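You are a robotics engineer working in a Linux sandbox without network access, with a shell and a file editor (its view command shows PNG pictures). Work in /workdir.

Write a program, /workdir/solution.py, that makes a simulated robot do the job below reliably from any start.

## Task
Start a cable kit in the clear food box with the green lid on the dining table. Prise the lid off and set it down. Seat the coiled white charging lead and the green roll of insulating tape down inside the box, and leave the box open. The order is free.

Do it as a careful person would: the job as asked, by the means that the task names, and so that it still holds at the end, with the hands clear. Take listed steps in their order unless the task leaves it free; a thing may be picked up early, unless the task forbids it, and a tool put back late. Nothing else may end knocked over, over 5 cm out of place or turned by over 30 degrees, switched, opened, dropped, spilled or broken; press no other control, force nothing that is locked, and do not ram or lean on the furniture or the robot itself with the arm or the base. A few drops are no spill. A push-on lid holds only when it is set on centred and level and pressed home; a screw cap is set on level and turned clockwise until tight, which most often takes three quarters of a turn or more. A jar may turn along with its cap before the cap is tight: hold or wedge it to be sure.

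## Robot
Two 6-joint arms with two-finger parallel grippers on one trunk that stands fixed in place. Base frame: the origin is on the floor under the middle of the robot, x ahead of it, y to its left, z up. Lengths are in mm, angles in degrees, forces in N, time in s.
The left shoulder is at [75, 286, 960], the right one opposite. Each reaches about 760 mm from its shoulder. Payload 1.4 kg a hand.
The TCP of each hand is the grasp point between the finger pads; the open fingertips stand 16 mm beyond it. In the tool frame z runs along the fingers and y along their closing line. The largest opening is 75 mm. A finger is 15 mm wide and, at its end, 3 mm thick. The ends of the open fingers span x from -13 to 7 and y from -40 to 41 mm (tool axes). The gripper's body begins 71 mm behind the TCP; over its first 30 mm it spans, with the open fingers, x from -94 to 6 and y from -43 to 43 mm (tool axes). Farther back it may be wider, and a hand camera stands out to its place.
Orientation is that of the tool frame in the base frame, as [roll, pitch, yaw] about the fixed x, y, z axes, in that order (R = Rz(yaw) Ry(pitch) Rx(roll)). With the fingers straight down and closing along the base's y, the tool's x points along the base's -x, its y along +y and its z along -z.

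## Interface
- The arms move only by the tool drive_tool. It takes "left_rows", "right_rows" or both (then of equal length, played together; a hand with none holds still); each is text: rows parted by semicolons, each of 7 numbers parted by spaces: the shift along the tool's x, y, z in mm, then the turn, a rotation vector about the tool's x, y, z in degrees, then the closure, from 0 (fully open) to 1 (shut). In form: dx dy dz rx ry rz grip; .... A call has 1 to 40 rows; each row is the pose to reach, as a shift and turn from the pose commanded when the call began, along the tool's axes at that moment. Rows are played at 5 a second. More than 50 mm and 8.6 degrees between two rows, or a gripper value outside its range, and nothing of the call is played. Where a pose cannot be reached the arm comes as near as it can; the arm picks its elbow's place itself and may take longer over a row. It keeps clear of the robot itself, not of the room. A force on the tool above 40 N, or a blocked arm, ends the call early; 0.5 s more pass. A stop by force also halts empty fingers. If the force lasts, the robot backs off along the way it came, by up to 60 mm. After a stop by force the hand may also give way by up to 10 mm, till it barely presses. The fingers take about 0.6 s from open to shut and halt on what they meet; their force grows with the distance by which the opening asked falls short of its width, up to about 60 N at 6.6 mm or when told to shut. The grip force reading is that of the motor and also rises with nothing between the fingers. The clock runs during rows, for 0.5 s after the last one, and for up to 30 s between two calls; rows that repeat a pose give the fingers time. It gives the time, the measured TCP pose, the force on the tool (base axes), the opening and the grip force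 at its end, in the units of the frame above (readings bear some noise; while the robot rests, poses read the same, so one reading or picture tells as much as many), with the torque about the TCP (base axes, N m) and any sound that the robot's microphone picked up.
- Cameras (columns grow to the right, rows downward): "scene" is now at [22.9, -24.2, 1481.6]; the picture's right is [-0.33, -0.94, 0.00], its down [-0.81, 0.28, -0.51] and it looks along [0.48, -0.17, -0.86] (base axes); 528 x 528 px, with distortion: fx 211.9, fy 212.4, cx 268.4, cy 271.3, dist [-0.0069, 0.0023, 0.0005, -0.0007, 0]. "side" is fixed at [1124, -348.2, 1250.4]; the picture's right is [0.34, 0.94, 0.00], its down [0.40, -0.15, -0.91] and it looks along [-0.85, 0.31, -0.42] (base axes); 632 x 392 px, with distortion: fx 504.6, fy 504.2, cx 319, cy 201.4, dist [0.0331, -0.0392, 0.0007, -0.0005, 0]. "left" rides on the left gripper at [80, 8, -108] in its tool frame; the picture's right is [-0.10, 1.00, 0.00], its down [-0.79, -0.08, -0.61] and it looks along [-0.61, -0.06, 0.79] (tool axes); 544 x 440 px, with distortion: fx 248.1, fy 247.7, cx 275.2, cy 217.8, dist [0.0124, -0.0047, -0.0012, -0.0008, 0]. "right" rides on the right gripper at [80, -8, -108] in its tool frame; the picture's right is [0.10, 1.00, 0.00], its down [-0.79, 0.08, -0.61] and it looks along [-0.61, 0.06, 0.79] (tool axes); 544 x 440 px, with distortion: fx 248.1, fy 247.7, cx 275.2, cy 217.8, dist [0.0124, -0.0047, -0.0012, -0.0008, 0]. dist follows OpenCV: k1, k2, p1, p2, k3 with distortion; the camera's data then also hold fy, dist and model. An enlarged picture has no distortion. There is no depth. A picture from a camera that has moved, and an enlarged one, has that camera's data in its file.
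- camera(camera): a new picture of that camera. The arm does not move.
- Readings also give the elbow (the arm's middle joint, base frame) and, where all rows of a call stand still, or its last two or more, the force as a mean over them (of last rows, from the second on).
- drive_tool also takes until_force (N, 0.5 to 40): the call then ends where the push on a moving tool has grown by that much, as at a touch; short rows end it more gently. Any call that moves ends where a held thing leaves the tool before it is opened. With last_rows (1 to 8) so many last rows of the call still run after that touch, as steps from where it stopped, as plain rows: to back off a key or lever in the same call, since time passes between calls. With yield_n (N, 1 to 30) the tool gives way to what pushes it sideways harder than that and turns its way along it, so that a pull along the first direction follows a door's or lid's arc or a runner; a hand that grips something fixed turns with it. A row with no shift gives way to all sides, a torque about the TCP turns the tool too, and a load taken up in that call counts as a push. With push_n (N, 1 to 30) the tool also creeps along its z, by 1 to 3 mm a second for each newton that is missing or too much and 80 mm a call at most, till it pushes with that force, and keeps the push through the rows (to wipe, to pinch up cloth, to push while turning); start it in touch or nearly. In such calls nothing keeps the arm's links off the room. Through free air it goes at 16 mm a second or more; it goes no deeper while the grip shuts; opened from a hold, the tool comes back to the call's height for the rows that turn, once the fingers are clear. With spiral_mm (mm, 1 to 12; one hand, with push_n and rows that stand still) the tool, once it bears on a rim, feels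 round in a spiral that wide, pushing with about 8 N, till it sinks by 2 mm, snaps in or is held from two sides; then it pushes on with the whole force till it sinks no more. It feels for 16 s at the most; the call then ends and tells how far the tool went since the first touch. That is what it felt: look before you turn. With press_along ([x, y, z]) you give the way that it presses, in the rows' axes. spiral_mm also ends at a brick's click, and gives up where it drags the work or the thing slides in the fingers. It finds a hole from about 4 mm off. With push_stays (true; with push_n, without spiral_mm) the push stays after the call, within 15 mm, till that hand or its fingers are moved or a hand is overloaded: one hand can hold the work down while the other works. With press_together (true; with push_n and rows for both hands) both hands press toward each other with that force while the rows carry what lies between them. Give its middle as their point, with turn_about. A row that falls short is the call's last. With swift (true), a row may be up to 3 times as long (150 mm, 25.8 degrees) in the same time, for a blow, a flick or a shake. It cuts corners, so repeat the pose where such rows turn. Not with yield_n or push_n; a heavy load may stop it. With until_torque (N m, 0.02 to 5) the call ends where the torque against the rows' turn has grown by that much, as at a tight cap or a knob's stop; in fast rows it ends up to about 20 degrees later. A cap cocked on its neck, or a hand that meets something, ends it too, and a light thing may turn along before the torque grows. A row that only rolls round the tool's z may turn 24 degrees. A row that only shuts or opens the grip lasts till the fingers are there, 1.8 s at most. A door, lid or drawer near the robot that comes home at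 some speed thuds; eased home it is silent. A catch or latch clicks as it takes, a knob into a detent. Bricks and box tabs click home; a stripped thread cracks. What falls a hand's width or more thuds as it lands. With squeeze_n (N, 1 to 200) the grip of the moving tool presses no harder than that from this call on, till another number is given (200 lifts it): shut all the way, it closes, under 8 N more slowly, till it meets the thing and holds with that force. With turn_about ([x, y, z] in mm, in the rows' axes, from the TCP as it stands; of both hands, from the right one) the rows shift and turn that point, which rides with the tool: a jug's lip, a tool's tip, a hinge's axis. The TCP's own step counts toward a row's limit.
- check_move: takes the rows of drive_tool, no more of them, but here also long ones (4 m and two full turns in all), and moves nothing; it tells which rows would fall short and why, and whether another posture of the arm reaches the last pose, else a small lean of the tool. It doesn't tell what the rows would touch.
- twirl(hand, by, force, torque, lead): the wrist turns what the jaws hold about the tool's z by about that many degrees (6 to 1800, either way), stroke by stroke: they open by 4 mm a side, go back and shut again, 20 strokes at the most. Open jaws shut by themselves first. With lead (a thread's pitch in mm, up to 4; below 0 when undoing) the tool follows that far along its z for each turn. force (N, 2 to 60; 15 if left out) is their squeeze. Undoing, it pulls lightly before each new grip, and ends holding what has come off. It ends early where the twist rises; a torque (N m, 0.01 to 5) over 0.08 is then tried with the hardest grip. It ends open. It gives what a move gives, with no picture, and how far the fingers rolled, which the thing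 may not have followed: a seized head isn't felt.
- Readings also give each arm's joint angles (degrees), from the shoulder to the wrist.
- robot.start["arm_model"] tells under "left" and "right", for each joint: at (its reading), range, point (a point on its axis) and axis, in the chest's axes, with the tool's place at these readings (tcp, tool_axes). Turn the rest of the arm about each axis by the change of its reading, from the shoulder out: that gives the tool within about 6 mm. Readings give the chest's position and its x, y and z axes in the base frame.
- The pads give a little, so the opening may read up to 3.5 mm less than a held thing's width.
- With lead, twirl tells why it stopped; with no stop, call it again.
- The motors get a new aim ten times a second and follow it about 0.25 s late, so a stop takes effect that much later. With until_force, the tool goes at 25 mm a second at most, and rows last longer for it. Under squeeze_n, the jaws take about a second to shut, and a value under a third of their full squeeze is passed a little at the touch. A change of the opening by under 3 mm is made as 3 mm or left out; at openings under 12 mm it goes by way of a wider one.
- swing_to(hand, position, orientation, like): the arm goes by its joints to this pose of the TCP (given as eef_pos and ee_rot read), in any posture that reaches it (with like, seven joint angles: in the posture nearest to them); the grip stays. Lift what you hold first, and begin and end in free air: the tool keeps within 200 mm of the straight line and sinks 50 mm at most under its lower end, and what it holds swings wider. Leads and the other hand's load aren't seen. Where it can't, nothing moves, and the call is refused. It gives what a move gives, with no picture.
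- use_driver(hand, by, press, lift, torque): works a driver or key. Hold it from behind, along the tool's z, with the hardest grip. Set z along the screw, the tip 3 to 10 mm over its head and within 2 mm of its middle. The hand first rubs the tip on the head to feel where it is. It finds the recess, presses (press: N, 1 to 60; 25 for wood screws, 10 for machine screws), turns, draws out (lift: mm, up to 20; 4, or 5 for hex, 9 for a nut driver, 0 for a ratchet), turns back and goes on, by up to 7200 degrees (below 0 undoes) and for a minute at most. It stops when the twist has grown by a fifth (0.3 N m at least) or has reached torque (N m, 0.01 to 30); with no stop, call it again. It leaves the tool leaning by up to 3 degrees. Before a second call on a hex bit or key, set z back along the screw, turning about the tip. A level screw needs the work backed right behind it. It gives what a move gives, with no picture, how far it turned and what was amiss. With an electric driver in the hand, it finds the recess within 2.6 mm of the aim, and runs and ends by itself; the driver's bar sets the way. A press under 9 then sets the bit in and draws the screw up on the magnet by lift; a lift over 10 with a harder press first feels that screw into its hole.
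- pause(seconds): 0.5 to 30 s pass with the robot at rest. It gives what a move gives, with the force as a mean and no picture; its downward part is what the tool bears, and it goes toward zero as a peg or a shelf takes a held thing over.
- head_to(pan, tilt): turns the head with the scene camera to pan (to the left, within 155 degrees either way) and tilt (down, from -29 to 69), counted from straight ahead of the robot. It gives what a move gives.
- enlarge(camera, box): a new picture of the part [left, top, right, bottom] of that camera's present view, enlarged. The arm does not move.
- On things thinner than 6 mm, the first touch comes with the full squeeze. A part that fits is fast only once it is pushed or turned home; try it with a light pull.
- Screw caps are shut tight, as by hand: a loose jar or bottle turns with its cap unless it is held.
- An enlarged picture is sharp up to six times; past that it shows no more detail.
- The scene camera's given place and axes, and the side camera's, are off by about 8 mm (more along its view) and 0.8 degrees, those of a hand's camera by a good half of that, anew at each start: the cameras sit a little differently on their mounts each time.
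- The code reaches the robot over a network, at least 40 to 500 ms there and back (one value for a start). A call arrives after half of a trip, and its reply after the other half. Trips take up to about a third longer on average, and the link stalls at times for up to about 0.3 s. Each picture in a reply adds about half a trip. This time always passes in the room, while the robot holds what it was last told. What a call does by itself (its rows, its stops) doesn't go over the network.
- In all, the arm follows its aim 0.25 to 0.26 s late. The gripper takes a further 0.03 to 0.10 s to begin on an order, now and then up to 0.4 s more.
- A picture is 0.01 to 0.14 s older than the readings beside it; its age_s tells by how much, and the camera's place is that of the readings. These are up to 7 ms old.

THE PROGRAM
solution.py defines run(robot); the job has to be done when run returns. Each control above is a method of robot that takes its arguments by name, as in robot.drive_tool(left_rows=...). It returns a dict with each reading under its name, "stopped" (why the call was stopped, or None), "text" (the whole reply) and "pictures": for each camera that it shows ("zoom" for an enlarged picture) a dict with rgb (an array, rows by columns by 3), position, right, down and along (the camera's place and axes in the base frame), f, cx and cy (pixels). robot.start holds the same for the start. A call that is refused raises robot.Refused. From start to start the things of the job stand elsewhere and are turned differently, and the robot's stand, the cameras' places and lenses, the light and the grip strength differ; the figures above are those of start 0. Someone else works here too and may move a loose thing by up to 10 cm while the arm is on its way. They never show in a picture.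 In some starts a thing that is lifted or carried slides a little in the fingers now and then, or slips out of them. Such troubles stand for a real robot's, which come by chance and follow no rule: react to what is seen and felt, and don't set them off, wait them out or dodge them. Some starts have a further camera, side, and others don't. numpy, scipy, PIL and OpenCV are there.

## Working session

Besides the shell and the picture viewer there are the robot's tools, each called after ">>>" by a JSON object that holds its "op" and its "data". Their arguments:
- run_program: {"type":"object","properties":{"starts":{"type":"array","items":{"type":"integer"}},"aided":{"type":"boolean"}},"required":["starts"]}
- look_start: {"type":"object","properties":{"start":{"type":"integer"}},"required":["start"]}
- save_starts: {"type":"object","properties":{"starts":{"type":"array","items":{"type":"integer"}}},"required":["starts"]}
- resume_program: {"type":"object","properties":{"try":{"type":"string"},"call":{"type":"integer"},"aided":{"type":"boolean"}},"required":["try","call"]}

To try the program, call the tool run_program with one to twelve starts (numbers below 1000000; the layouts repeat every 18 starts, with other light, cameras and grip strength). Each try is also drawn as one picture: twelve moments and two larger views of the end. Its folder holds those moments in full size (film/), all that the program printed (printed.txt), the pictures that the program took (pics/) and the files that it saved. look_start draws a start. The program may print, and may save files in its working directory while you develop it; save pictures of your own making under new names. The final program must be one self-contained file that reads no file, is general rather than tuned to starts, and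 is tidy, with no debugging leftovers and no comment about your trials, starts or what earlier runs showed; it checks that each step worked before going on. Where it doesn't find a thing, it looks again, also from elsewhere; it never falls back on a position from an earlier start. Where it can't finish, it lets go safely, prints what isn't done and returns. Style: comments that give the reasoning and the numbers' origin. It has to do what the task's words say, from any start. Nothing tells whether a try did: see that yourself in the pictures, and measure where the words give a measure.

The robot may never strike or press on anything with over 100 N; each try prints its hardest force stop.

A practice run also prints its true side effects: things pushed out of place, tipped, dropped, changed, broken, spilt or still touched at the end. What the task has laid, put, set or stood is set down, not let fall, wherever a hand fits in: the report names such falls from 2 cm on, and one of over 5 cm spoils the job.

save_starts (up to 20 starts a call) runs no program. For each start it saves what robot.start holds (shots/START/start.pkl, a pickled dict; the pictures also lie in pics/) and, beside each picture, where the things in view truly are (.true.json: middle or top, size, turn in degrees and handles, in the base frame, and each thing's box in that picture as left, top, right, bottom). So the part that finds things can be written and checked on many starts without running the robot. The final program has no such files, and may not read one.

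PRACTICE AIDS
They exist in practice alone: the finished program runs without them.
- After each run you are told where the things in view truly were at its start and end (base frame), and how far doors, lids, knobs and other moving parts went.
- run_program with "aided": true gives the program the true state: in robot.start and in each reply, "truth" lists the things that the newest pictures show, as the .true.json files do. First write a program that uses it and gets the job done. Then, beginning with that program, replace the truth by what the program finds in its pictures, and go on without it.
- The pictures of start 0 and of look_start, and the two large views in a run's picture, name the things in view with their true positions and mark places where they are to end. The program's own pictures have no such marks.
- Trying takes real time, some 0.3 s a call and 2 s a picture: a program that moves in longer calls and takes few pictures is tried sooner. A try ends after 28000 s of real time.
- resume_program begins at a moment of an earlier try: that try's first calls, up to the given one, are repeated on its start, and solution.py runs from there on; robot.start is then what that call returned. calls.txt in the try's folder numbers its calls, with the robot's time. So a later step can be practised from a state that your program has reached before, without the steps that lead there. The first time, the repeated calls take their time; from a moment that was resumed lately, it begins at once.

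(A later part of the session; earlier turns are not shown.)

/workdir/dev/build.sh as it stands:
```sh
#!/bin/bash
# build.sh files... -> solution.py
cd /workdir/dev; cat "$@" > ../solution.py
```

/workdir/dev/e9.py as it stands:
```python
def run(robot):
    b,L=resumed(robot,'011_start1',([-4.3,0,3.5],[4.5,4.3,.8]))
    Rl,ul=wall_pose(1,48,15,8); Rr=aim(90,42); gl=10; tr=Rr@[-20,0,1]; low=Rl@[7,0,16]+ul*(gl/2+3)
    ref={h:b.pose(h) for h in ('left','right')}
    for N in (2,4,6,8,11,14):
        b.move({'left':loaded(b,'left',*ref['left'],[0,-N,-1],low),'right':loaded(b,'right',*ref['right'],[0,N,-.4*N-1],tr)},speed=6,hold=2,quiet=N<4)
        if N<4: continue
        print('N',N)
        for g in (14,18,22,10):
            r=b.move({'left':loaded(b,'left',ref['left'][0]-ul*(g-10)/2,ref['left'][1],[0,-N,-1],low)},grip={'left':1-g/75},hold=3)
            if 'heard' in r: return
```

>>> {"op": "resume_program", "data": {"try": "011_start1", "call": 18, "aided": true}}

```text
start 1: the program ran to its end; ended at 68 s after 26 calls; force stops 0; side effects: food box is still touched; food box/cap is still touched; picture: runs/012_start1/film.png
truly, at the start (base frame, mm): food box middle [530.0, 0.0, 795.0], turned 0.0 degrees; coiled charging lead middle [589.0, -289.0, 771.0], turned 52.0 degrees; food box top [530.0, 0.0, 764.0], turned 0.0 degrees; insulating tape middle [563.0, 191.0, 769.0], turned -39.0 degrees; lid middle [530.0, 0.0, 828.0], turned 0.0 degrees
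truly, at the end (base frame, mm): food box middle [530.0, 2.0, 796.0], turned 4.0 degrees; coiled charging lead middle [589.0, -289.0, 771.0], turned 52.0 degrees; food box top [530.0, 3.0, 765.0], turned 4.0 degrees; insulating tape middle [570.0, 191.0, 769.0], turned -41.0 degrees; lid middle [530.0, 1.0, 830.0], turned 4.0 degrees; salt mill middle [853.0, -94.0, 810.0], turned -90.0 degrees; salt mill top middle [853.0, -94.0, 881.0], turned to 0.0 degrees (shut 0.0, open 360.0); mill tray middle [898.0, -88.0, 767.0], turned -82.0 degrees; chilli sauce bottle middle [902.0, 18.0, 829.0], turned -30.0 degrees; mayonnaise bottle middle [902.0, 103.0, 847.0], turned -40.0 degrees; lid middle [903.0, 18.0, 886.0], turned -30.0 degrees; lid middle [902.0, 103.0, 921.0], turned -40.0 degrees; condiment caddy middle [928.0, 105.0, 867.0], turned -87.0 degrees; pepper mill middle [942.0, -82.0, 810.0], turned -90.0 degrees; wallet flap middle [922.0, -205.0, 780.0], turned to -0.0 degrees (shut 0.0, open 175.0); wallet middle [922.0, -205.0, 766.0], turned -86.0 degrees
truly, parts that move: salt mill top turns from 0 (shut) to 360 (open) degrees: 0 at the start, 0 to 0 on the way, 0 at the end; pepper mill top turns from 0 (shut) to 360 (open) degrees: 0 at the start, 0 to 0 on the way, 0 at the end; wallet flap turns from 0 (shut) to 175 (open) degrees: -0 at the start, -0 to -0 on the way, -0 at the end
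, 796] y3 t2 | lid [530, 1, 830] y3 t2
[13] l at [519.5  77.4 809.8] err [16.1 21.9 -1.4] F [-0.3, 7.1, 2.9] gap 8.8 0.1   box [529, 2, 796] y4 t2 | lid [529, 1, 830] y4 t2
[13] r at [530.2 -75.5 816.2] err [ 16.2 -28.4   4.3] F [0.3, -6.5, 3.6] gap 65.6 0.2   box [529, 2, 796] y4 t2 | lid [529, 1, 830] y4 t2
N 8
[14] l at [520.4  77.8 811.7] err [16.1 22.1 -1.1] F [-3.2, 7.4, 3.2] gap 13.6 0.0   box [529, 2, 796] y4 t2 | lid [529, 1, 830] y4 t2
[15] l at [521.2  78.1 813.8] err [15.9 22.2 -0.7] F [-2.9, 6.8, 0.8] gap 17.6 0.1   box [529, 2, 796] y4 t2 | lid [529, 1, 830] y4 t2
[16] l at [522.1  78.2 815. ] err [15.9 22.1 -1.2] F [-3.9, 7.4, 2.4] gap 21.2 0.0   box [529, 2, 796] y4 t2 | lid [529, 1, 830] y4 t2
[17] l at [520.2  77.4 810. ] err [16.8 21.9 -1.2] F [-2.5, 7.5, 3.3] gap 10.0 0.0   box [530, 2, 796] y4 t2 | lid [530, 1, 830] y4 t2
[18] l at [519.7  76.6 810.1] err [23.9 30.7 -3.7] F [-0.6, 9.8, 1.4] gap 10.0 0.1   box [530, 2, 796] y4 t2 | lid [530, 1, 830] y4 t2
[18] r at [530.2 -74.2 816.1] err [ 21.3 -38.8   4.7] F [-0.7, -9.2, 3.9] gap 65.6 0.6   box [530, 2, 796] y4 t2 | lid [530, 1, 830] y4 t2
N 11
[19] l at [520.3  76.7 811.8] err [23.6 30.6 -3.7] F [-1.7, 11.5, 2.7] gap 14.0 0.1   box [530, 2, 796] y4 t2 | lid [530, 1, 830] y4 t2
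[20] l at [520.9  76.8 813.4] err [23.3 30.6 -3.7] F [-1.1, 9.3, 1.1] gap 17.6 0.0   box [529, 2, 796] y4 t2 | lid [529, 1, 830] y4 t2
[21] l at [521.6  77.2 815. ] err [23.  30.8 -3.8] F [-2.4, 10.3, 0.6] gap 20.8 0.0   box [529, 2, 796] y4 t2 | lid [529, 1, 830] y4 t2
[22] l at [519.7  76.2 810.2] err [23.9 30.3 -3.6] F [-1.0, 10.2, 2.8] gap 10.0 0.1   box [530, 2, 796] y4 t2 | lid [530, 1, 830] y4 t2
[23] l at [519.1  75.7 810.3] err [31.2 39.1 -6.2] F [-2.1, 12.8, 3.6] gap 9.6 0.0   box [530, 2, 796] y4 t2 | lid [530, 1, 830] y4 t2
[23] r at [529.9 -73.1 815.8] err [ 26.5 -49.3   4.7] F [1.1, -11.6, 4.2] gap 66.0 0.9   box [530, 2, 796] y4 t2 | lid [530, 1, 830] y4 t2
N 14
[24] l at [519.5  75.7 811.8] err [30.7 38.9 -6.3] F [-1.1, 13.2, 1.9] gap 13.6 0.2   box [529, 2, 796] y4 t2 | lid [529, 1, 830] y4 t2
[25] l at [520.3  76.  813.6] err [30.5 39.1 -6.2] F [-3.7, 12.5, 2.2] gap 17.2 0.1   box [529, 2, 796] y4 t2 | lid [529, 1, 830] y4 t2
[26] l at [520.8  76.6 815.6] err [30.1 39.6 -5.8] F [-3.5, 13.1, 1.4] gap 21.2 0.1   box [529, 2, 796] y4 t2 | lid [529, 1, 830] y4 t2
[27] l at [519.1  75.6 810.2] err [31.2 39.  -6.3] F [-0.8, 12.6, 1.4] gap 10.0 0.0   box [530, 2, 796] y4 t1 | lid [530, 1, 830] y4 t1
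```

```bash
cd /workdir/dev; python3 - <<'E'
s=open('e9.py').read()
s=s.replace("for g in (14,18,22,10):","for g in (20,24,28,32,10):").replace("[0,-N,-1]","[0,-N,-2]").replace("-.4*N-1]","-.25*N-1]").replace("hold=3)","hold=3,quiet=g in (20,10))")
s=s.replace("if 'heard' in r: return","if 'heard' in r: print('POP',N,g); return")
open('e9.py','w').write(s)
E
./build.sh lib.py vis.py kin2.py cal.py e9.py
```

```text
(no output)
```

>>> {"op": "resume_program", "data": {"try": "011_start1", "call": 18, "aided": true}}

```text
start 1: the program ran to its end; ended at 29 s after 3 calls; force stops 0; side effects: food box is still touched; food box/cap is still touched; picture: runs/013_start1/film.png
truly, at the start (base frame, mm): food box middle [530.0, 0.0, 795.0], turned 0.0 degrees; coiled charging lead middle [589.0, -289.0, 771.0], turned 52.0 degrees; food box top [530.0, 0.0, 764.0], turned 0.0 degrees; insulating tape middle [563.0, 191.0, 769.0], turned -39.0 degrees; lid middle [530.0, 0.0, 828.0], turned 0.0 degrees
truly, at the end (base frame, mm): food box middle [529.0, 3.0, 795.0], turned 1.0 degrees; coiled charging lead middle [589.0, -289.0, 771.0], turned 52.0 degrees; food box top [529.0, 3.0, 765.0], turned 1.0 degrees; insulating tape middle [570.0, 191.0, 769.0], turned -41.0 degrees; lid middle [528.0, 3.0, 832.0], turned 2.0 degrees; salt mill middle [853.0, -94.0, 810.0], turned -90.0 degrees; salt mill top middle [853.0, -94.0, 881.0], turned to 0.0 degrees (shut 0.0, open 360.0); mill tray middle [898.0, -88.0, 767.0], turned -82.0 degrees; mayonnaise bottle middle [902.0, 103.0, 847.0], turned -40.0 degrees; chilli sauce bottle middle [902.0, 18.0, 829.0], turned -30.0 degrees; lid middle [903.0, 18.0, 886.0], turned -30.0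 degrees; lid middle [902.0, 103.0, 921.0], turned -40.0 degrees; condiment caddy middle [928.0, 105.0, 867.0], turned -87.0 degrees; pepper mill middle [942.0, -82.0, 810.0], turned -90.0 degrees; wallet flap middle [922.0, -205.0, 780.0], turned to -0.0 degrees (shut 0.0, open 175.0); wallet middle [922.0, -205.0, 766.0], turned -86.0 degrees
truly, parts that move: salt mill top turns from 0 (shut) to 360 (open) degrees: 0 at the start, 0 to 0 on the way, 0 at the end; wallet flap turns from 0 (shut) to 175 (open) degrees: -0 at the start, -0 to -0 on the way, -0 at the end
[3] l at [523.2  80.5 810.3] err [12.3 10.9  9.8] F [0.3, 2.8, 1.4] gap 10.0 0.1   box [529, 3, 795] y1 t0 | lid [529, 3, 828] y1 t0
[3] r at [527.1 -76.6 817.2] err [  5.5 -14.7   1.5] F [-2.9, -4.1, 1.8] gap 65.6 1.0   box [529, 3, 795] y1 t0 | lid [529, 3, 828] y1 t0
N 4
POP 4 20
```

```bash
cd /workdir/runs/012_start1; head -13 printed.txt | cut -c1-150
```

```text
[3] l at [523.   80.3 811.2] err [ 9.9 11.6  3.6] F [0.2, 3.5, 2.2] gap 10.0 0.0   box [530, 3, 795] y2 t0 | lid [530, 3, 828] y2 t0
[3] r at [529.1 -76.2 816.7] err [  8.8 -13.1   4. ] F [-2.1, -4.0, 1.7] gap 65.6 0.4   box [530, 3, 795] y2 t0 | lid [530, 3, 828] y2 t0
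N 4
[4] l at [523.2  80.3 812.8] err [ 9.2 11.4  3.5] F [-1.0, 3.9, 1.8] gap 14.0 0.0   box [530, 3, 795] y2 t0 | lid [530, 3, 828] y2 t0
[5] l at [523.5  80.3 813.8] err [ 8.5 11.1  2.9] F [-3.0, 2.8, 1.2] gap 17.6 0.1   box [530, 2, 795] y2 t1 | lid [530, 2, 829] y2 t1
[6] l at [524.3  80.5 815.6] err [ 8.3 11.1  3. ] F [-2.0, 3.6, 0.5] gap 21.2 0.1   box [530, 3, 797] y2 t2 | lid [530, 2, 830] y2 t2
[7] l at [521.8  79.1 810.3] err [ 8.7 10.4  2.7] F [-1.1, 3.3, 1.4] gap 10.4 0.0   box [530, 2, 796] y2 t2 | lid [530, 1, 830] y2 t2
[8] l at [520.6  78.2 810.6] err [12.3 16.2  1.2] F [-0.2, 5.4, 1.5] gap 10.4 0.2   box [530, 2, 796] y3 t2 | lid [530, 1, 830] y3 t2
[8] r at [530.2 -76.  816.5] err [ 13.  -20.9   4.2] F [-1.0, -4.9, 2.2] gap 65.6 0.5   box [530, 2, 796] y3 t2 | lid [530, 1, 830] y3 t2
N 6
[9] l at [521.1  78.5 812.2] err [11.9 16.3  1.2] F [-0.8, 4.8, 1.8] gap 14.0 0.0   box [529, 2, 796] y3 t2 | lid [529, 1, 830] y3 t2
[10] l at [521.8  78.6 813.6] err [11.6 16.1  0.9] F [-2.1, 5.1, 1.6] gap 18.0 0.1   box [529, 2, 796] y3 t2 | lid [529, 1, 830] y3 t2
[11] l at [522.4  79.  815.4] err [11.2 16.3  1. ] F [-2.0, 5.4, 0.9] gap 21.6 0.1   box [529, 2, 797] y3 t2 | lid [529, 1, 830] y3 t2
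```

```bash
cd /workdir; ls; ls dev runs; cat dev/build.sh; cat dev/lib.py
```

```text
dev
mont.py
pics
runs
shots
solution.py
start0
summ.py
dev:
build.sh
cal.py
e1.py
e2.py
e3.py
e4.py
e5.py
e6.py
e7.py
e8.py
e9.py
fing.py
fitscale.py
fitshape.py
kin.py
kin2.py
lib.py
reach.py
rect.py
sheet.py
stiff.py
tips.py
vis.py

runs:
002_start7
003_start8
004_start0
005_start6
006_start6
007_start6
008_start1
009_start1
010_start8
011_start1
012_start1
013_start1
#!/bin/bash
# build.sh files... -> solution.py
cd /workdir/dev; cat "$@" > ../solution.py
import numpy as np, cv2, pickle
from scipy.spatial.transform import Rotation as Rot
np.set_printoptions(precision=1,suppress=True,linewidth=150)
def frame(z,y):
    z=np.array(z,float);z/=np.linalg.norm(z);y=np.array(y,float);y-=z*(y@z);y/=np.linalg.norm(y)
    return np.c_[np.cross(y,z),y,z]
def aim(head,pit,roll=0):
    """fingers point along heading, pitched down; roll 0: closing line level, camera on top/outside"""
    h=np.radians(head);p=np.radians(pit)
    d=np.array([np.cos(h),np.sin(h),0]); z=d*np.cos(p)+[0,0,-np.sin(p)]
    return frame(z,np.cross([0,0,1],d))@Rot.from_euler('z',roll,degrees=True).as_matrix()
def proj(p,X):
    d=np.array(X,float)-p['position']; z=d@p['along']
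    return np.stack([p['cx']+p['f']*(d@p['right'])/z, p['cy']+p.get('fy',p['f'])*(d@p['down'])/z],-1)
class Bot:
    def __init__(s,robot):
        s.r=robot; s.last=robot.start; s.pics=dict(robot.start.get('pictures',{})); s.truth=robot.start.get('truth')
        s.cmd={h:s.pose(h) for h in ('left','right')}
        s.grip={h:1-s.last[h+'_finger_gap']/75 for h in ('left','right')}; s.log=[]; s.moves=[]
    def pose(s,h):
        return np.array(s.last[h+'_eef_pos'],float), Rot.from_euler('xyz',s.last[h+'_ee_rot'],degrees=True).as_matrix()
    def take(s,r):
        if 'left_eef_pos' in r: s.last=r
        if r.get('truth'): s.truth=r['truth']
        return r
    def thing(s,n):
        return [t for t in s.truth if t['name']==n and 'centre' in t and t['centre'][0]<780][0]
    def tr(s):
        return ' | '.join(f"{t['name'][-3:]} {[int(v) for v in t['centre']]} y{t['yaw']:.0f} t{t['tilt']}" for t in s.truth if 'centre' in t and t['name'] in ('lid','food box') and t['centre'][0]<780)
    def move(s,tg,grip=None,speed=40,turn=7,hold=0,quiet=False,**kw):
        """tg: hand -> (p,R) commanded target"""
        n=1;D={}
        for h,(p,R) in tg.items():
            p0,R0=s.cmd[h]; R=R0 if R is None else R
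            d=R0.T@(np.array(p,float)-p0); w=np.degrees(Rot.from_matrix(R0.T@R).as_rotvec())
            D[h]=(d,w,np.array(p,float),R); n=max(n,int(np.ceil(np.linalg.norm(d)/speed)),int(np.ceil(np.linalg.norm(w)/turn)))
        assert n+hold<=40,n
        a={}
        for h,(d,w,p,R) in D.items():
            if grip is not None and h in grip: s.grip[h]=grip[h]
            g=float(np.clip(s.grip[h],0,1))
            a[h+'_rows']='; '.join(' '.join(f'{v:.3f}' for v in [*(d*min(1,i/n)),*(w*min(1,i/n)),g]) for i in range(1,n+1+hold))
        off={h:(s.cmd[h][0]-s.pose(h)[0]) for h in D}
        r=s.take(s.r.drive_tool(**a,**kw))
        for h,(d,w,p,R) in D.items():
            if r['stopped']: s.cmd[h]=s.pose(h)
            else: s.cmd[h]=(p,R); s.moves.append((h,p,R,{k:v for k,v in r.items() if k.startswith(h)}))
            if not quiet:
                pm,Rm=s.pose(h)
                print(f"[{s.r._n if hasattr(s.r,'_n') else ''}]",h[0],'at',pm,'err',pm-p,'F',r[h+'_wrist_force'],'gap',r[h+'_finger_gap'],r[h+'_grasp_force'],r['stopped'] or '',[f'{k}:{v}' for k,v in r.items() if 'sound' in k or 'hear' in k] or '', s.tr() if s.truth else '')
        return r
    def rel(s,h,d,**kw):
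        return s.move({h:(s.cmd[h][0]+np.array(d,float),None)},**kw)
    def cam(s,c):
        r=s.take(s.r.camera(camera=c)); p=r['pictures'][c]; s.pics[c]=p; s.log.append((c,p,s.last)); return p
    def zoom(s,c,X,w):
        p=s.pics[c]; u,v=proj(p,X); H,W=p['rgb'].shape[:2]; hh=w*H/W
        u=np.clip(u,w,W-w);v=np.clip(v,hh,H-hh)
        r=s.take(s.r.enlarge(camera=c,box=[int(u-w),int(v-hh),int(u+w),int(v+hh)])); s.log.append((c+'z',r['pictures']['zoom'],s.last)); return r['pictures']['zoom']
    def save(s,n='log.pkl'):
        pickle.dump((s.moves,{k:v for k,v in s.r.start.items() if k!='pictures'}),open('moves.pkl','wb'))
        pickle.dump([(c,p,{k:v for k,v in l.items() if k not in('pictures',)}) for c,p,l in s.log],open(n,'wb'))

def wall_pose(sgn,head,pit,lead):
    """sgn +1: left wall. returns R and u (upper tip -> lower tip)"""
    n=np.array([0,-sgn,0.]); h=np.radians(head)*-sgn; p=np.radians(pit)
    z=np.array([np.cos(h)*np.cos(p),np.sin(h)*np.cos(p),-np.sin(p)])
    npp=n-z*(z@n); m=np.linalg.norm(npp); npp/=m
    u0=np.cross(z,npp); u0*=-np.sign(u0[2]); ph=np.arcsin(np.sin(np.radians(lead))/m)
    u=u0*np.cos(ph)+npp*np.sin(ph)
    return frame(z,u*sgn),u
```

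```bash
cd /workdir/dev; cat vis.py; cat kin2.py; cat cal.py
```

```text
from scipy.optimize import least_squares
from scipy import ndimage as ndi
from scipy.spatial import ConvexHull
def axes(p): return np.c_[p['right'],p['down'],p['along']]
def ortho(M):
    u,_,vt=np.linalg.svd(M); return u@vt
def normalised(p,uv):
    K=np.array([[p['f'],0,p['cx']],[0,p.get('fy',p['f']),p['cy']],[0,0,1]])
    d=np.array(p['dist'],float) if 'dist' in p else None
    return cv2.undistortPoints(np.asarray(uv,np.float64).reshape(-1,1,2),K,d).reshape(-1,2)
def greenness(rgb):
    f=cv2.GaussianBlur(rgb.astype(np.float32),(0,0),0.7)
    return (f[...,1]-np.maximum(f[...,0],f[...,2]))/(f[...,1]+25)
def green_blobs(rgb,thr=0.07,amin=30):
    m=(greenness(rgb)>thr).astype(np.uint8)
    m=cv2.morphologyEx(m,cv2.MORPH_OPEN,np.ones((3,3),np.uint8))
    n,lab,st,cen=cv2.connectedComponentsWithStats(m)
    return [(lab==i) for i in np.argsort(-st[:,4]) if i and st[i,4]>=amin]
def edge_points(rgb,mask,step=2):
    cs,_=cv2.findContours(mask.astype(np.uint8),cv2.RETR_EXTERNAL,cv2.CHAIN_APPROX_NONE)
    c=max(cs,key=len)[:,0].astype(float)
    sm=ndi.gaussian_filter1d(c,2.5,axis=0,mode='wrap'); t=np.roll(sm,-1,0)-np.roll(sm,1,0)
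    t/=np.linalg.norm(t,axis=1)[:,None]+1e-9; n=np.c_[-t[:,1],t[:,0]]
    c,n=c[::step],n[::step]
    H,W=mask.shape
    ok=(c[:,0]>5)&(c[:,1]>5)&(c[:,0]<W-6)&(c[:,1]<H-6); c,n=c[ok],n[ok]
    s=np.arange(-3.5,4.6,.5); P=c[:,None]+s[None,:,None]*n[:,None]
    f=rgb.astype(np.float32)
    col=np.stack([ndi.map_coordinates(f[...,k],[P[...,1],P[...,0]],order=1,mode='nearest') for k in range(3)],-1)
    a,b=col[:,:3].mean(1),col[:,-3:].mean(1); d=b-a
    u=np.clip(((col-a[:,None])*d[:,None]).sum(-1)/((d*d).sum(-1)[:,None]+1e-6),0,1)
    off=s[-1]+.25-u.sum(1)*.5
    return c+off[:,None]*n, b
def lid_ring(a,b,n,m=96):
    t=np.arange(m)*2*np.pi/m; c,s=np.cos(t),np.sin(t)
    r=(np.abs(c)**n+np.abs(s)**n)**(-1/n)
    return np.c_[a*r*c,b*r*s]
def outline_distance(model_xy,pts):
    h=ConvexHull(model_xy).equations
    return (pts@h[:,:2].T+h[:,2]).max(1)
_r=lid_ring(92.1,67.6,4.9,72); _r2=lid_ring(91.1,66.6,4.9,72)
LID=np.r_[np.c_[_r2,np.zeros(72)],np.c_[_r,np.full(72,-1.)],np.c_[_r,np.full(72,-8.5)]]
def rv(w): return Rot.from_rotvec(np.radians(w)).as_matrix()
def fit_lid(p,t0,R0,pivot,sp=8,sa=4,dbg=None):
    """lid pose (top centre) in the frame in which p's camera is read"""
    C=ortho(axes(p)); best=None
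    P=[]
    q=(LID@R0.T+t0-p['position'])@C
    bl=green_blobs(p['rgb'],amin=150)
    q=q[q[:,2]>8]; pm=np.zeros(p['rgb'].shape[:2],np.uint8)
    cv2.fillConvexPoly(pm,cv2.convexHull(np.clip(q[:,:2]/q[:,2:]*p['f']+[p['cx'],p['cy']],-3000,3000).astype(np.int32)),1)
    D=ndi.distance_transform_edt(1-pm)
    sc=[np.median(D[m]) for m in bl[:4]]
    for m in [m for m,s_ in zip(bl,sc) if s_<min(sc)+10]:
        e,out=edge_points(p['rgb'],m); ok=out.max(1)>75
        if ok.sum()>5: P.append(e[ok])
    e=np.concatenate(P); pts=normalised(p,e)
    def pose(x):
        Q=rv(x[3:]); return pivot+Q@(t0-pivot)+x[:3], Q@R0
    def dist(x):
        t,R=pose(x); q=(LID@R.T+t-p['position'])@C
        q=q[q[:,2]>8]
        return outline_distance(q[:,:2]/q[:,2:],pts)*248
    def res(x): return np.r_[dist(x)*.5,x[:3]/sp,x[3:]/sa]
    def loss(sc):
        def f(z):
            r=np.array([z,np.ones_like(z),np.zeros_like(z)]); u=z[:-6]/sc**2
            r[0,:-6]=sc**2*np.log1p(u); r[1,:-6]=1/(1+u); r[2,:-6]=-1/(1+u)**2/sc**2
            return r
        return f
    x=np.zeros(6)
    for sc in (8,3,1,.3): x=least_squares(res,x,loss=loss(sc),max_nfev=20).x
    d=dist(x); t,R=pose(x)
    if dbg:
        im=p['rgb'][...,::-1].copy()
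        for (u,v),dd in zip(e,d): cv2.circle(im,(int(u),int(v)),1,(255,0,0) if abs(dd)<1 else (0,0,255),-1)
        cv2.imwrite(dbg,im)
    return t,R,(abs(d)<1).sum(),len(d),x
class Kin:
    def __init__(s, start, side):
        m=start['arm_model'][side]
        s.idx=[i for i in range(7) if np.linalg.norm(m['axis'][i])>0.5]
        s.at=np.array(m['at'])[s.idx]; s.rng=np.array(m['range'])[s.idx]
        s.pt=np.array(m['point'])[s.idx]+start['chest position']; s.ax=np.array(m['axis'])[s.idx]
        s.ax/=np.linalg.norm(s.ax,axis=1)[:,None]
        s.tcp=np.array(m['tcp'])+start['chest position']; s.R=np.array(m['tool_axes']).T
    def fk(s,q,pts=False):
        R=np.eye(3);t=np.zeros(3);P=[]
        for i in range(6):
            P.append(R@s.pt[i]+t)
            Ri=Rot.from_rotvec(s.ax[i]*np.radians(q[i]-s.at[i])).as_matrix()
            t=t+R@(s.pt[i]-Ri@s.pt[i]); R=R@Ri
        if pts: return np.array(P+[R@s.tcp+t])
        return R@s.tcp+t, R@s.R
    def ik(s,p,R,q0=None):
        q0=s.at if q0 is None else q0
        def f(q):
            a,b=s.fk(q); return np.r_[a-p, 300*Rot.from_matrix(b@R.T).as_rotvec()]
        r=least_squares(f,np.clip(q0,s.rng[:,0]+.1,s.rng[:,1]-.1),bounds=(s.rng[:,0],s.rng[:,1]))
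        return r.x, np.linalg.norm(r.fun)
def jac(k,q):
    R=np.eye(3);t=np.zeros(3);P=[];A=[]
    for i in range(6):
        P.append(R@k.pt[i]+t);A.append(R@k.ax[i])
        Ri=Rot.from_rotvec(k.ax[i]*np.radians(q[i]-k.at[i])).as_matrix()
        t=t+R@(k.pt[i]-Ri@k.pt[i]); R=R@Ri
    p=R@k.tcp+t; P=np.array(P);A=np.array(A)
    return np.r_[np.cross(A,p-P).T,A.T]

KP=np.array([80,80,80,10,10,10.])
def joints(b,h): return np.array(b.last[h+'_joint angles'])[b.kin[h].idx]
def loaded(b,h,p,R,F,at):
    """command pose that makes the tool, staying at p,R, push with F at the point 'at' (offset from TCP, base axes)"""
    k=b.kin[h]; q,e=k.ik(p,R,joints(b,h)); J=jac(k,q); F=np.array(F,float)
    tau=J[:3].T@F/1000+J[3:].T@np.cross(at,F)/1000
    qc=q+np.degrees(tau/KP)
    if e>1 or (qc<k.rng[:,0]).any() or (qc>k.rng[:,1]).any(): print('LIMIT',h,e,q,qc)
    return k.fk(qc)
TIP=np.array([4.,39.,16.])
def tool_cam(b,h,p):
    P,R=b.pose(h); return (p['position']-P)@R, R.T@ortho(axes(p))
def apexes(po,pc,guess):
    a=cv2.GaussianBlur(po['rgb'].astype(np.float32),(0,0),1); c=cv2.GaussianBlur(pc['rgb'].astype(np.float32),(0,0),1)
    a,c=np.log(a+20),np.log(c+20); ok=(np.maximum(a,c).max(2)<np.log(250)); ok[ok.shape[0]*2//3:]=False
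    d=np.linalg.norm(a-c-np.median((a-c)[ok],axis=0),axis=2); k=po['f']/248
    m=cv2.morphologyEx((d>.45).astype(np.uint8),cv2.MORPH_OPEN,np.ones((3,3),np.uint8))
    out=[]
    for u,v in guess:
        u0,u1,v0,v1=int(max(u-22*k,0)),int(u+22*k),int(max(v-25*k,0)),int(v+25*k)
        n,lab,st,_=cv2.connectedComponentsWithStats(m[v0:v1,u0:u1])
        i=1+np.argmax(st[1:,4]); ys,xs=np.nonzero(lab==i)
        top=ys.min(); s=ys<top+2*k
        out.append([u0+xs[s].mean(),v0+top])
    return np.array(out)
def calibrate(b,hands=('left','right')):
    box=[170,120,380,290]; b.mount={}
    po={h:b.take(b.r.enlarge(camera=h,box=box))['pictures']['zoom'] for h in hands}
    b.move({h:b.cmd[h] for h in hands},grip={h:1 for h in hands},quiet=True,hold=3,squeeze_n=10)
    for h in hands:
        pc=b.take(b.r.enlarge(camera=h,box=box))['pictures']['zoom']
        t,C=tool_cam(b,h,pc); X=np.array([TIP*[1,-1,1],TIP*[1,0,1],TIP])
        def pix(d):
            q=(X-t-d)@C; return q[:,:2]/q[:,2:]*pc['f']+[pc['cx'],pc['cy']]
        uv=apexes(po[h],pc,pix(np.zeros(3)))
        r=least_squares(lambda d:(pix(d)-uv).ravel(),np.zeros(3))
        b.mount[h]=r.x; print('mount',h,r.x,r.fun)
def look(b,h,zoom=None):
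    p=dict(b.cam(h)); p['position']=p['position']+b.pose(h)[1]@b.mount[h]; return p
def see_lid(b,h,**kw):
    p=look(b,h); t0,R0=b.lid[h]
    t,R,n,N,x=fit_lid(p,t0,R0,b.pose(h)[0],dbg=f'fit_{b.r._n}.png',**kw); b.lid[h]=(t,R)
    P,Q=b.pose(h)
    print('  lid',h,n,N,x,'tool in lid',(P-t)@R,'z',(R.T@Q[:,2]*100).round(),'y',(R.T@Q[:,1]*100).round())
def goto(b,tg,fix=1,**kw):
    """tg: hand->(p,R) in the lid frame"""
    W={h:(b.lid[h][0]+b.lid[h][1]@np.array(p,float),b.lid[h][1]@R) for h,(p,R) in tg.items()}
    for k in range(1+fix):
        T={}
        for h,(p,R) in W.items():
            pm,Rm=b.pose(h); T[h]=(b.cmd[h][0]+p-pm, R@Rm.T@b.cmd[h][1]) if k or fix==0 else (p,R)
        r=b.move(T,quiet=k<fix,**kw)
    return r
def init(robot):
    b=Bot(robot); L=np.array(b.thing('lid')['centre'])+[0,0,5]
    b.lid={h:(L,np.eye(3)) for h in ('left','right')}
    st=robot.start if 'arm_model' in robot.start else pickle.load(open('/workdir/shots/0/start.pkl','rb'))
    b.kin={h:Kin(st,h) for h in ('left','right')}
    return b,L
def sidez(b,X,w=70):
    return b.zoom('side',X,w)
def resumed(robot,run,mount):
    b,L=init(robot); moves,_=pickle.load(open(f'/workdir/runs/{run}/moves.pkl','rb'))
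    for h in ('left','right'):
        m=min([m for m in moves if m[0]==h],key=lambda m:np.linalg.norm(np.array(m[3][h+'_eef_pos'])-b.pose(h)[0])+abs(m[3][h+'_finger_gap']-b.last[h+'_finger_gap']))
        b.cmd[h]=(m[1],m[2])
    b.mount={h:np.array(v) for h,v in zip(('left','right'),mount)}
    return b,L
```

```bash
cd /workdir/dev; cat e8.py; echo ------; cat e9.py; echo -----; cat ../runs/011_start1/calls.txt | cut -c1-200; cat ../summ.py; cat sheet.py ../sheet.py 2>/dev/null
```

```text
def run(robot):
    b,L=init(robot)
    calibrate(b)
    Rl,ul=wall_pose(1,48,15,8); Rr=aim(90,42)
    gl,gr=10,66
    goto(b,{'left':([-40,150,80],aim(-50,40,-40)),'right':([-20,-120,80],aim(70,50))},fix=0,grip={'left':1-gl/75,'right':1-gr/75},squeeze_n=200); see_lid(b,'left'); see_lid(b,'right')
    tl=Rl@[7,0,16]-ul*(gl/2+3); tr=Rr@[-20,0,1]
    def tg(y,z): return {'left':(np.array([0,y,z])-tl,Rl),'right':(np.array([-5,-y-4,z+10])-tr,Rr)}
    goto(b,tg(90,10)); see_lid(b,'left'); see_lid(b,'right')
    goto(b,tg(74,-13)); see_lid(b,'left'); see_lid(b,'right')
    goto(b,tg(66,-13)); see_lid(b,'left')
    T=tg(63,-13); ref={h:(b.lid[h][0]+b.lid[h][1]@p,b.lid[h][1]@R) for h,(p,R) in T.items()}
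    low=Rl@[7,0,16]+ul*(gl/2+3)
    for N in (3,6,10,14,18):
        b.move({'left':loaded(b,'left',*ref['left'],[0,-N,0],low),'right':loaded(b,'right',*ref['right'],[0,N,-.25*N],tr)},speed=6,hold=2)
    see_lid(b,'left'); b.zoom('left',b.pose('left')[0],60); sidez(b,L+[0,0,-20],110)
    print('OPEN')
    for i in range(6):
        gl+=3.2
        b.move({'left':loaded(b,'left',ref['left'][0]-ul*(gl-10)/2,Rl if 0 else ref['left'][1],[0,-N,0],low)},grip={'left':1-gl/75},hold=3)
    see_lid(b,'left'); b.zoom('left',b.pose('left')[0],60); sidez(b,L+[0,0,-20],110)
    b.save()
------
def run(robot):
    b,L=resumed(robot,'011_start1',([-4.3,0,3.5],[4.5,4.3,.8]))
    Rl,ul=wall_pose(1,48,15,8); Rr=aim(90,42); gl=10; tr=Rr@[-20,0,1]; low=Rl@[7,0,16]+ul*(gl/2+3)
    ref={h:b.pose(h) for h in ('left','right')}
    for N in (2,4,6,8,11,14):
        b.move({'left':loaded(b,'left',*ref['left'],[0,-N,-2],low),'right':loaded(b,'right',*ref['right'],[0,N,-.25*N-1],tr)},speed=6,hold=2,quiet=N<4)
        if N<4: continue
        print('N',N)
        for g in (20,24,28,32,10):
            r=b.move({'left':loaded(b,'left',ref['left'][0]-ul*(g-10)/2,ref['left'][1],[0,-N,-2],low)},grip={'left':1-g/75},hold=3,quiet=g in (20,10))
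            if 'heard' in r: print('POP',N,g); return
-----
1 0.3 s enlarge
2 0.8 s enlarge
3 7.0 s drive_tool
4 7.3 s enlarge
5 7.9 s enlarge
6 11.4 s drive_tool
7 11.8 s camera
8 12.4 s camera
9 16.1 s drive_tool
10 17.1 s drive_tool
11 17.5 s camera
12 18.1 s camera
13 19.5 s drive_tool
14 20.5 s drive_tool
15 20.8 s camera
16 21.5 s camera
17 22.9 s drive_tool
18 24.0 s drive_tool
19 24.3 s camera
20 26.5 s drive_tool
21 28.4 s drive_tool
22 30.4 s drive_tool
23 32.3 s drive_tool
24 34.2 s drive_tool
25 34.5 s camera
26 35.2 s enlarge
27 35.7 s enlarge
28 37.5 s drive_tool
29 39.2 s drive_tool
30 40.8 s drive_tool
31 42.5 s drive_tool
32 44.2 s drive_tool
33 45.9 s drive_tool
34 46.2 s camera
35 46.9 s enlarge
36 47.4 s enlarge
import pickle, json, glob, sys
import numpy as np
for i in range(18):
    s=pickle.load(open(f'shots/{i}/start.pkl','rb'))
    th={}
    for f in glob.glob(f'shots/{i}/pics/*.true.json'):
        for t in json.load(open(f))['things']:
            th[t['name']]=t
    print(i, list(s['pictures']), s['left_eef_pos'], s['right_eef_pos'], s['head pan, tilt'], s['chest position'], s['pictures']['scene']['f'], s['pictures']['left']['f'])
    for n,t in sorted(th.items()):
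        print('    ',{k:v for k,v in t.items() if k not in ('box',)})
import sys,cv2,numpy as np,glob,os
# sheet.py out cols width files...
out=sys.argv[1];cols=int(sys.argv[2]);w=int(sys.argv[3]);ims=[]
for f in sys.argv[4:]:
    im=cv2.imread(f); im=cv2.resize(im,(w,int(im.shape[0]*w/im.shape[1])),interpolation=cv2.INTER_AREA)
    cv2.putText(im,os.path.basename(f)[:-4],(3,16),0,.5,(255,0,255),1); ims.append(im)
rows=[]
for i in range(0,len(ims),cols):
    r=ims[i:i+cols];h=max(x.shape[0] for x in r)
    r=[np.pad(x,((0,h-x.shape[0]),(0,0),(0,0))) for x in r]+[np.zeros((h,w,3),np.uint8)]*(cols-len(r))
    rows.append(np.hstack(r))
cv2.imwrite('/workdir/pics/'+out+'.png',np.vstack(rows))
```

```bash
cd /workdir; ls runs/011_start1 runs/011_start1/pics runs/011_start1/film; cat runs/011_start1/printed.txt | cut -c1-260; ls start0/pics
```

```text
runs/011_start1:
calls.txt
film
film.png
fit_12.png
fit_13.png
fit_16.png
fit_17.png
fit_20.png
fit_26.png
fit_35.png
fit_8.png
fit_9.png
log.pkl
moves.pkl
pics
printed.txt
solution.py

runs/011_start1/film:
00_0s.png
01_7s.png
02_12s.png
03_12s.png
04_17s.png
05_23s.png
06_28s.png
07_34s.png
08_41s.png
09_41s.png
10_46s.png
11_48s.png

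runs/011_start1/pics:
000_left.json
000_left.png
000_right.json
000_right.png
000_scene.json
000_scene.png
000_side.json
000_side.png
001_zoom.json
001_zoom.png
002_zoom.json
002_zoom.png
005_zoom.json
005_zoom.png
006_zoom.json
006_zoom.png
008_left.json
008_left.png
009_right.json
009_right.png
013_left.json
013_left.png
015_right.json
015_right.png
018_left.json
018_left.png
019_right.json
019_right.png
023_left.json
023_left.png
031_left.json
031_left.png
032_zoom.json
032_zoom.png
033_zoom.json
033_zoom.png
042_left.json
042_left.png
043_zoom.json
043_zoom.png
044_zoom.json
044_zoom.png
mount left [-4.3  0.   3.5] [ 0.7  0.5 -1.2  0.5  0.5 -1. ]
mount right [4.5 4.3 0.8] [-0.4  0.3  0.8  0.5 -0.4 -0.8]
[7] l at [489.5 150.4 916.8] err [-0.2  0.7  3.8] F [-3.0, -0.2, 2.4] gap 10.0 0.2   box [530, 0, 795] y0 t0 | lid [530, 0, 828] y0 t0
[7] r at [ 507.  -119.9  914.7] err [-3.1  0.2  1.7] F [-7.7, -0.2, -1.1] gap 65.6 0.0   box [530, 0, 795] y0 t0 | lid [530, 0, 828] y0 t0
  lid left 175 183 [ 5.  -0.6 -1.4 -0.2  0.7 -0.1] tool in lid [-45.5 151.   85.2] z [ 51. -58. -64.] y [ 33.  81. -48.]
  lid right 113 221 [ 1.3  3.3  2.8  1.  -0.7 -1.3] tool in lid [ -24.3 -123.2   79. ] z [ 19.  59. -78.] y [-95.  33.   1.]
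[11] l at [523.6 104.4 835. ] err [1.1 1.8 4.4] F [0.0, 1.3, 2.8] gap 10.0 0.2   box [530, 0, 795] y0 t0 | lid [530, 0, 828] y0 t0
[11] r at [ 527.2 -103.1  843.2] err [-0.7  0.7  3.1] F [-7.2, 0.1, 0.0] gap 65.6 0.0   box [530, 0, 795] y0 t0 | lid [530, 0, 828] y0 t0
  lid left 165 166 [-0.1 -0.5 -1.5 -0.  -0.2 -0.6] tool in lid [-10.1 105.9   5.1] z [ 65. -71. -26.] y [-50. -15. -85.]
  lid right 185 200 [ 1.7  1.6  2.7 -5.9  0.8  3.3] tool in lid [  -7.1 -108.6    4.1] z [  5.  81. -59.] y [-100.    6.   -1.]
[15] l at [523.1  87.7 811.1] err [-0.5  2.2  1.3] F [-2.6, 0.9, 3.3] gap 10.0 0.0   box [530, 0, 795] y0 t0 | lid [530, 0, 828] y0 t0
[15] r at [529.5 -88.9 821.5] err [-0.2 -0.4  4.1] F [-7.8, -1.5, 0.5] gap 65.6 0.2   box [530, 0, 795] y0 t0 | lid [530, 0, 828] y0 t0
  lid left 168 174 [ 0.5 -0.3 -0.3 -0.1 -0.1  0.1] tool in lid [-10.7  89.5 -18.6] z [ 64. -72. -26.] y [-50. -14. -85.]
  lid right 135 153 [-2.5  5.  -1.7  1.6 -0.4  1. ] tool in lid [ -2.1 -97.9 -15. ] z [  1.  72. -69.] y [-100.    2.    1.]
[19] l at [524.6  81.5 811.5] err [0.7 4.4 1.7] F [-2.6, 1.5, 2.8] gap 10.0 0.0   box [530, 3, 795] y0 t0 | lid [530, 3, 828] y0 t0
[19] r at [528.1 -77.4 818.6] err [ 6.  -4.6  2.7] F [9.0, 0.4, 0.5] gap 65.6 0.0   box [530, 3, 795] y0 t0 | lid [530, 3, 828] y0 t0
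  lid left 184 190 [-0.4  2.6 -0.2 -0.1 -0.1  0.5] tool in lid [ -8.8  80.8 -18.1] z [ 64. -72. -26.] y [-50. -13. -86.]
[21] l at [523.4  80.1 811.6] err [ 7.3 11.6 -1.8] F [1.5, 3.2, -0.1] gap 10.0 0.1   box [530, 2, 796] y2 t1 | lid [530, 3, 829] y2 t1
[21] r at [528.8 -75.9 820. ] err [  6.3 -16.5   0.1] F [-5.4, -4.3, -0.1] gap 65.6 0.2   box [530, 2, 796] y2 t1 | lid [530, 3, 829] y2 t1
[22] l at [521.7  78.3 811.8] err [12.8 19.9 -4.2] F [0.8, 6.0, 1.0] gap 10.0 0.1   box [531, 2, 796] y3 t2 | lid [531, 3, 830] y3 t2
[22] r at [531. -74. 821.] err [ 12.1 -27.6  -0.7] F [-1.9, -6.6, 1.4] gap 65.6 0.5   box [531, 2, 796] y3 t2 | lid [531, 3, 830] y3 t2
[23] l at [520.9  77.3 812.2] err [22.1 31.8 -7.3] F [-0.6, 9.3, 0.7] gap 10.0 0.0   box [531, 2, 796] y3 t1 | lid [530, 3, 830] y3 t1
[23] r at [530.7 -72.7 821. ] err [ 17.3 -43.2  -3.3] F [-4.9, -9.4, 2.0] gap 65.6 0.8   box [531, 2, 796] y3 t1 | lid [530, 3, 830] y3 t1
[24] l at [520.   76.1 812.4] err [ 31.8  43.  -10.6] F [-2.2, 13.2, 1.8] gap 10.0 0.2   box [530, 2, 796] y3 t1 | lid [530, 3, 830] y3 t1
[24] r at [530.2 -71.2 820.7] err [ 22.9 -58.4  -6.4] F [-0.6, -13.3, 3.0] gap 65.6 0.3   box [530, 2, 796] y3 t1 | lid [530, 3, 830] y3 t1
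[25] l at [519.4  74.8 812.6] err [ 42.2  53.5 -13.8] F [0.1, 16.8, 2.2] gap 10.0 0.0   box [530, 2, 796] y3 t1 | lid [530, 2, 829] y3 t1
[25] r at [530.1 -69.7 820.1] err [ 29.6 -73.1 -10. ] F [-1.1, -15.6, 2.7] gap 65.6 0.2   box [530, 2, 796] y3 t1 | lid [530, 2, 829] y3 t1
  lid left 170 172 [-6.8 -5.8  2.  -1.1 -0.2  2. ] tool in lid [ -7.   79.7 -18.9] z [ 60. -75. -27.] y [-50. -10. -86.]
OPEN
[29] l at [519.8  74.9 813.8] err [ 41.9  53.5 -13.9] F [-2.6, 16.8, 2.0] gap 12.8 0.1   box [530, 2, 796] y3 t1 | lid [530, 2, 829] y3 t1
[30] l at [520.   74.8 815.3] err [ 41.4  53.3 -13.7] F [-1.3, 17.1, 0.7] gap 16.4 0.1  ['heard:pop'] box [530, 1, 795] y4 t0 | lid [530, 3, 831] y4 t0
[31] l at [520.5  74.8 816.3] err [ 41.1  53.2 -14. ] F [-1.7, 16.1, 0.2] gap 19.2 0.0   box [530, 1, 795] y4 t0 | lid [529, 3, 832] y4 t1
[32] l at [520.9  74.9 817.5] err [ 40.8  53.3 -14.2] F [-3.0, 16.4, 1.4] gap 22.0 0.1   box [529, 1, 795] y4 t0 | lid [529, 3, 833] y4 t2
[33] l at [521.6  75.1 818.8] err [ 40.8  53.4 -14.2] F [-4.8, 16.6, 1.0] gap 25.6 0.1   box [529, 1, 795] y4 t1 | lid [529, 3, 834] y4 t3
[34] l at [522.4  75.5 820.4] err [ 40.9  53.7 -13.9] F [-4.8, 17.6, 1.4] gap 29.2 0.1   box [529, 1, 796] y4 t1 | lid [529, 3, 836] y4 t4
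  lid left 165 171 [ 0.1 -0.  12.7  5.2 -0.1  1. ] tool in lid [ -4.1  79.3 -23.8] z [ 59. -78. -19.] y [-49. -17. -86.]
000_left.json
000_left.png
000_right.json
000_right.png
000_scene.json
000_scene.png
000_side.json
000_side.png
```

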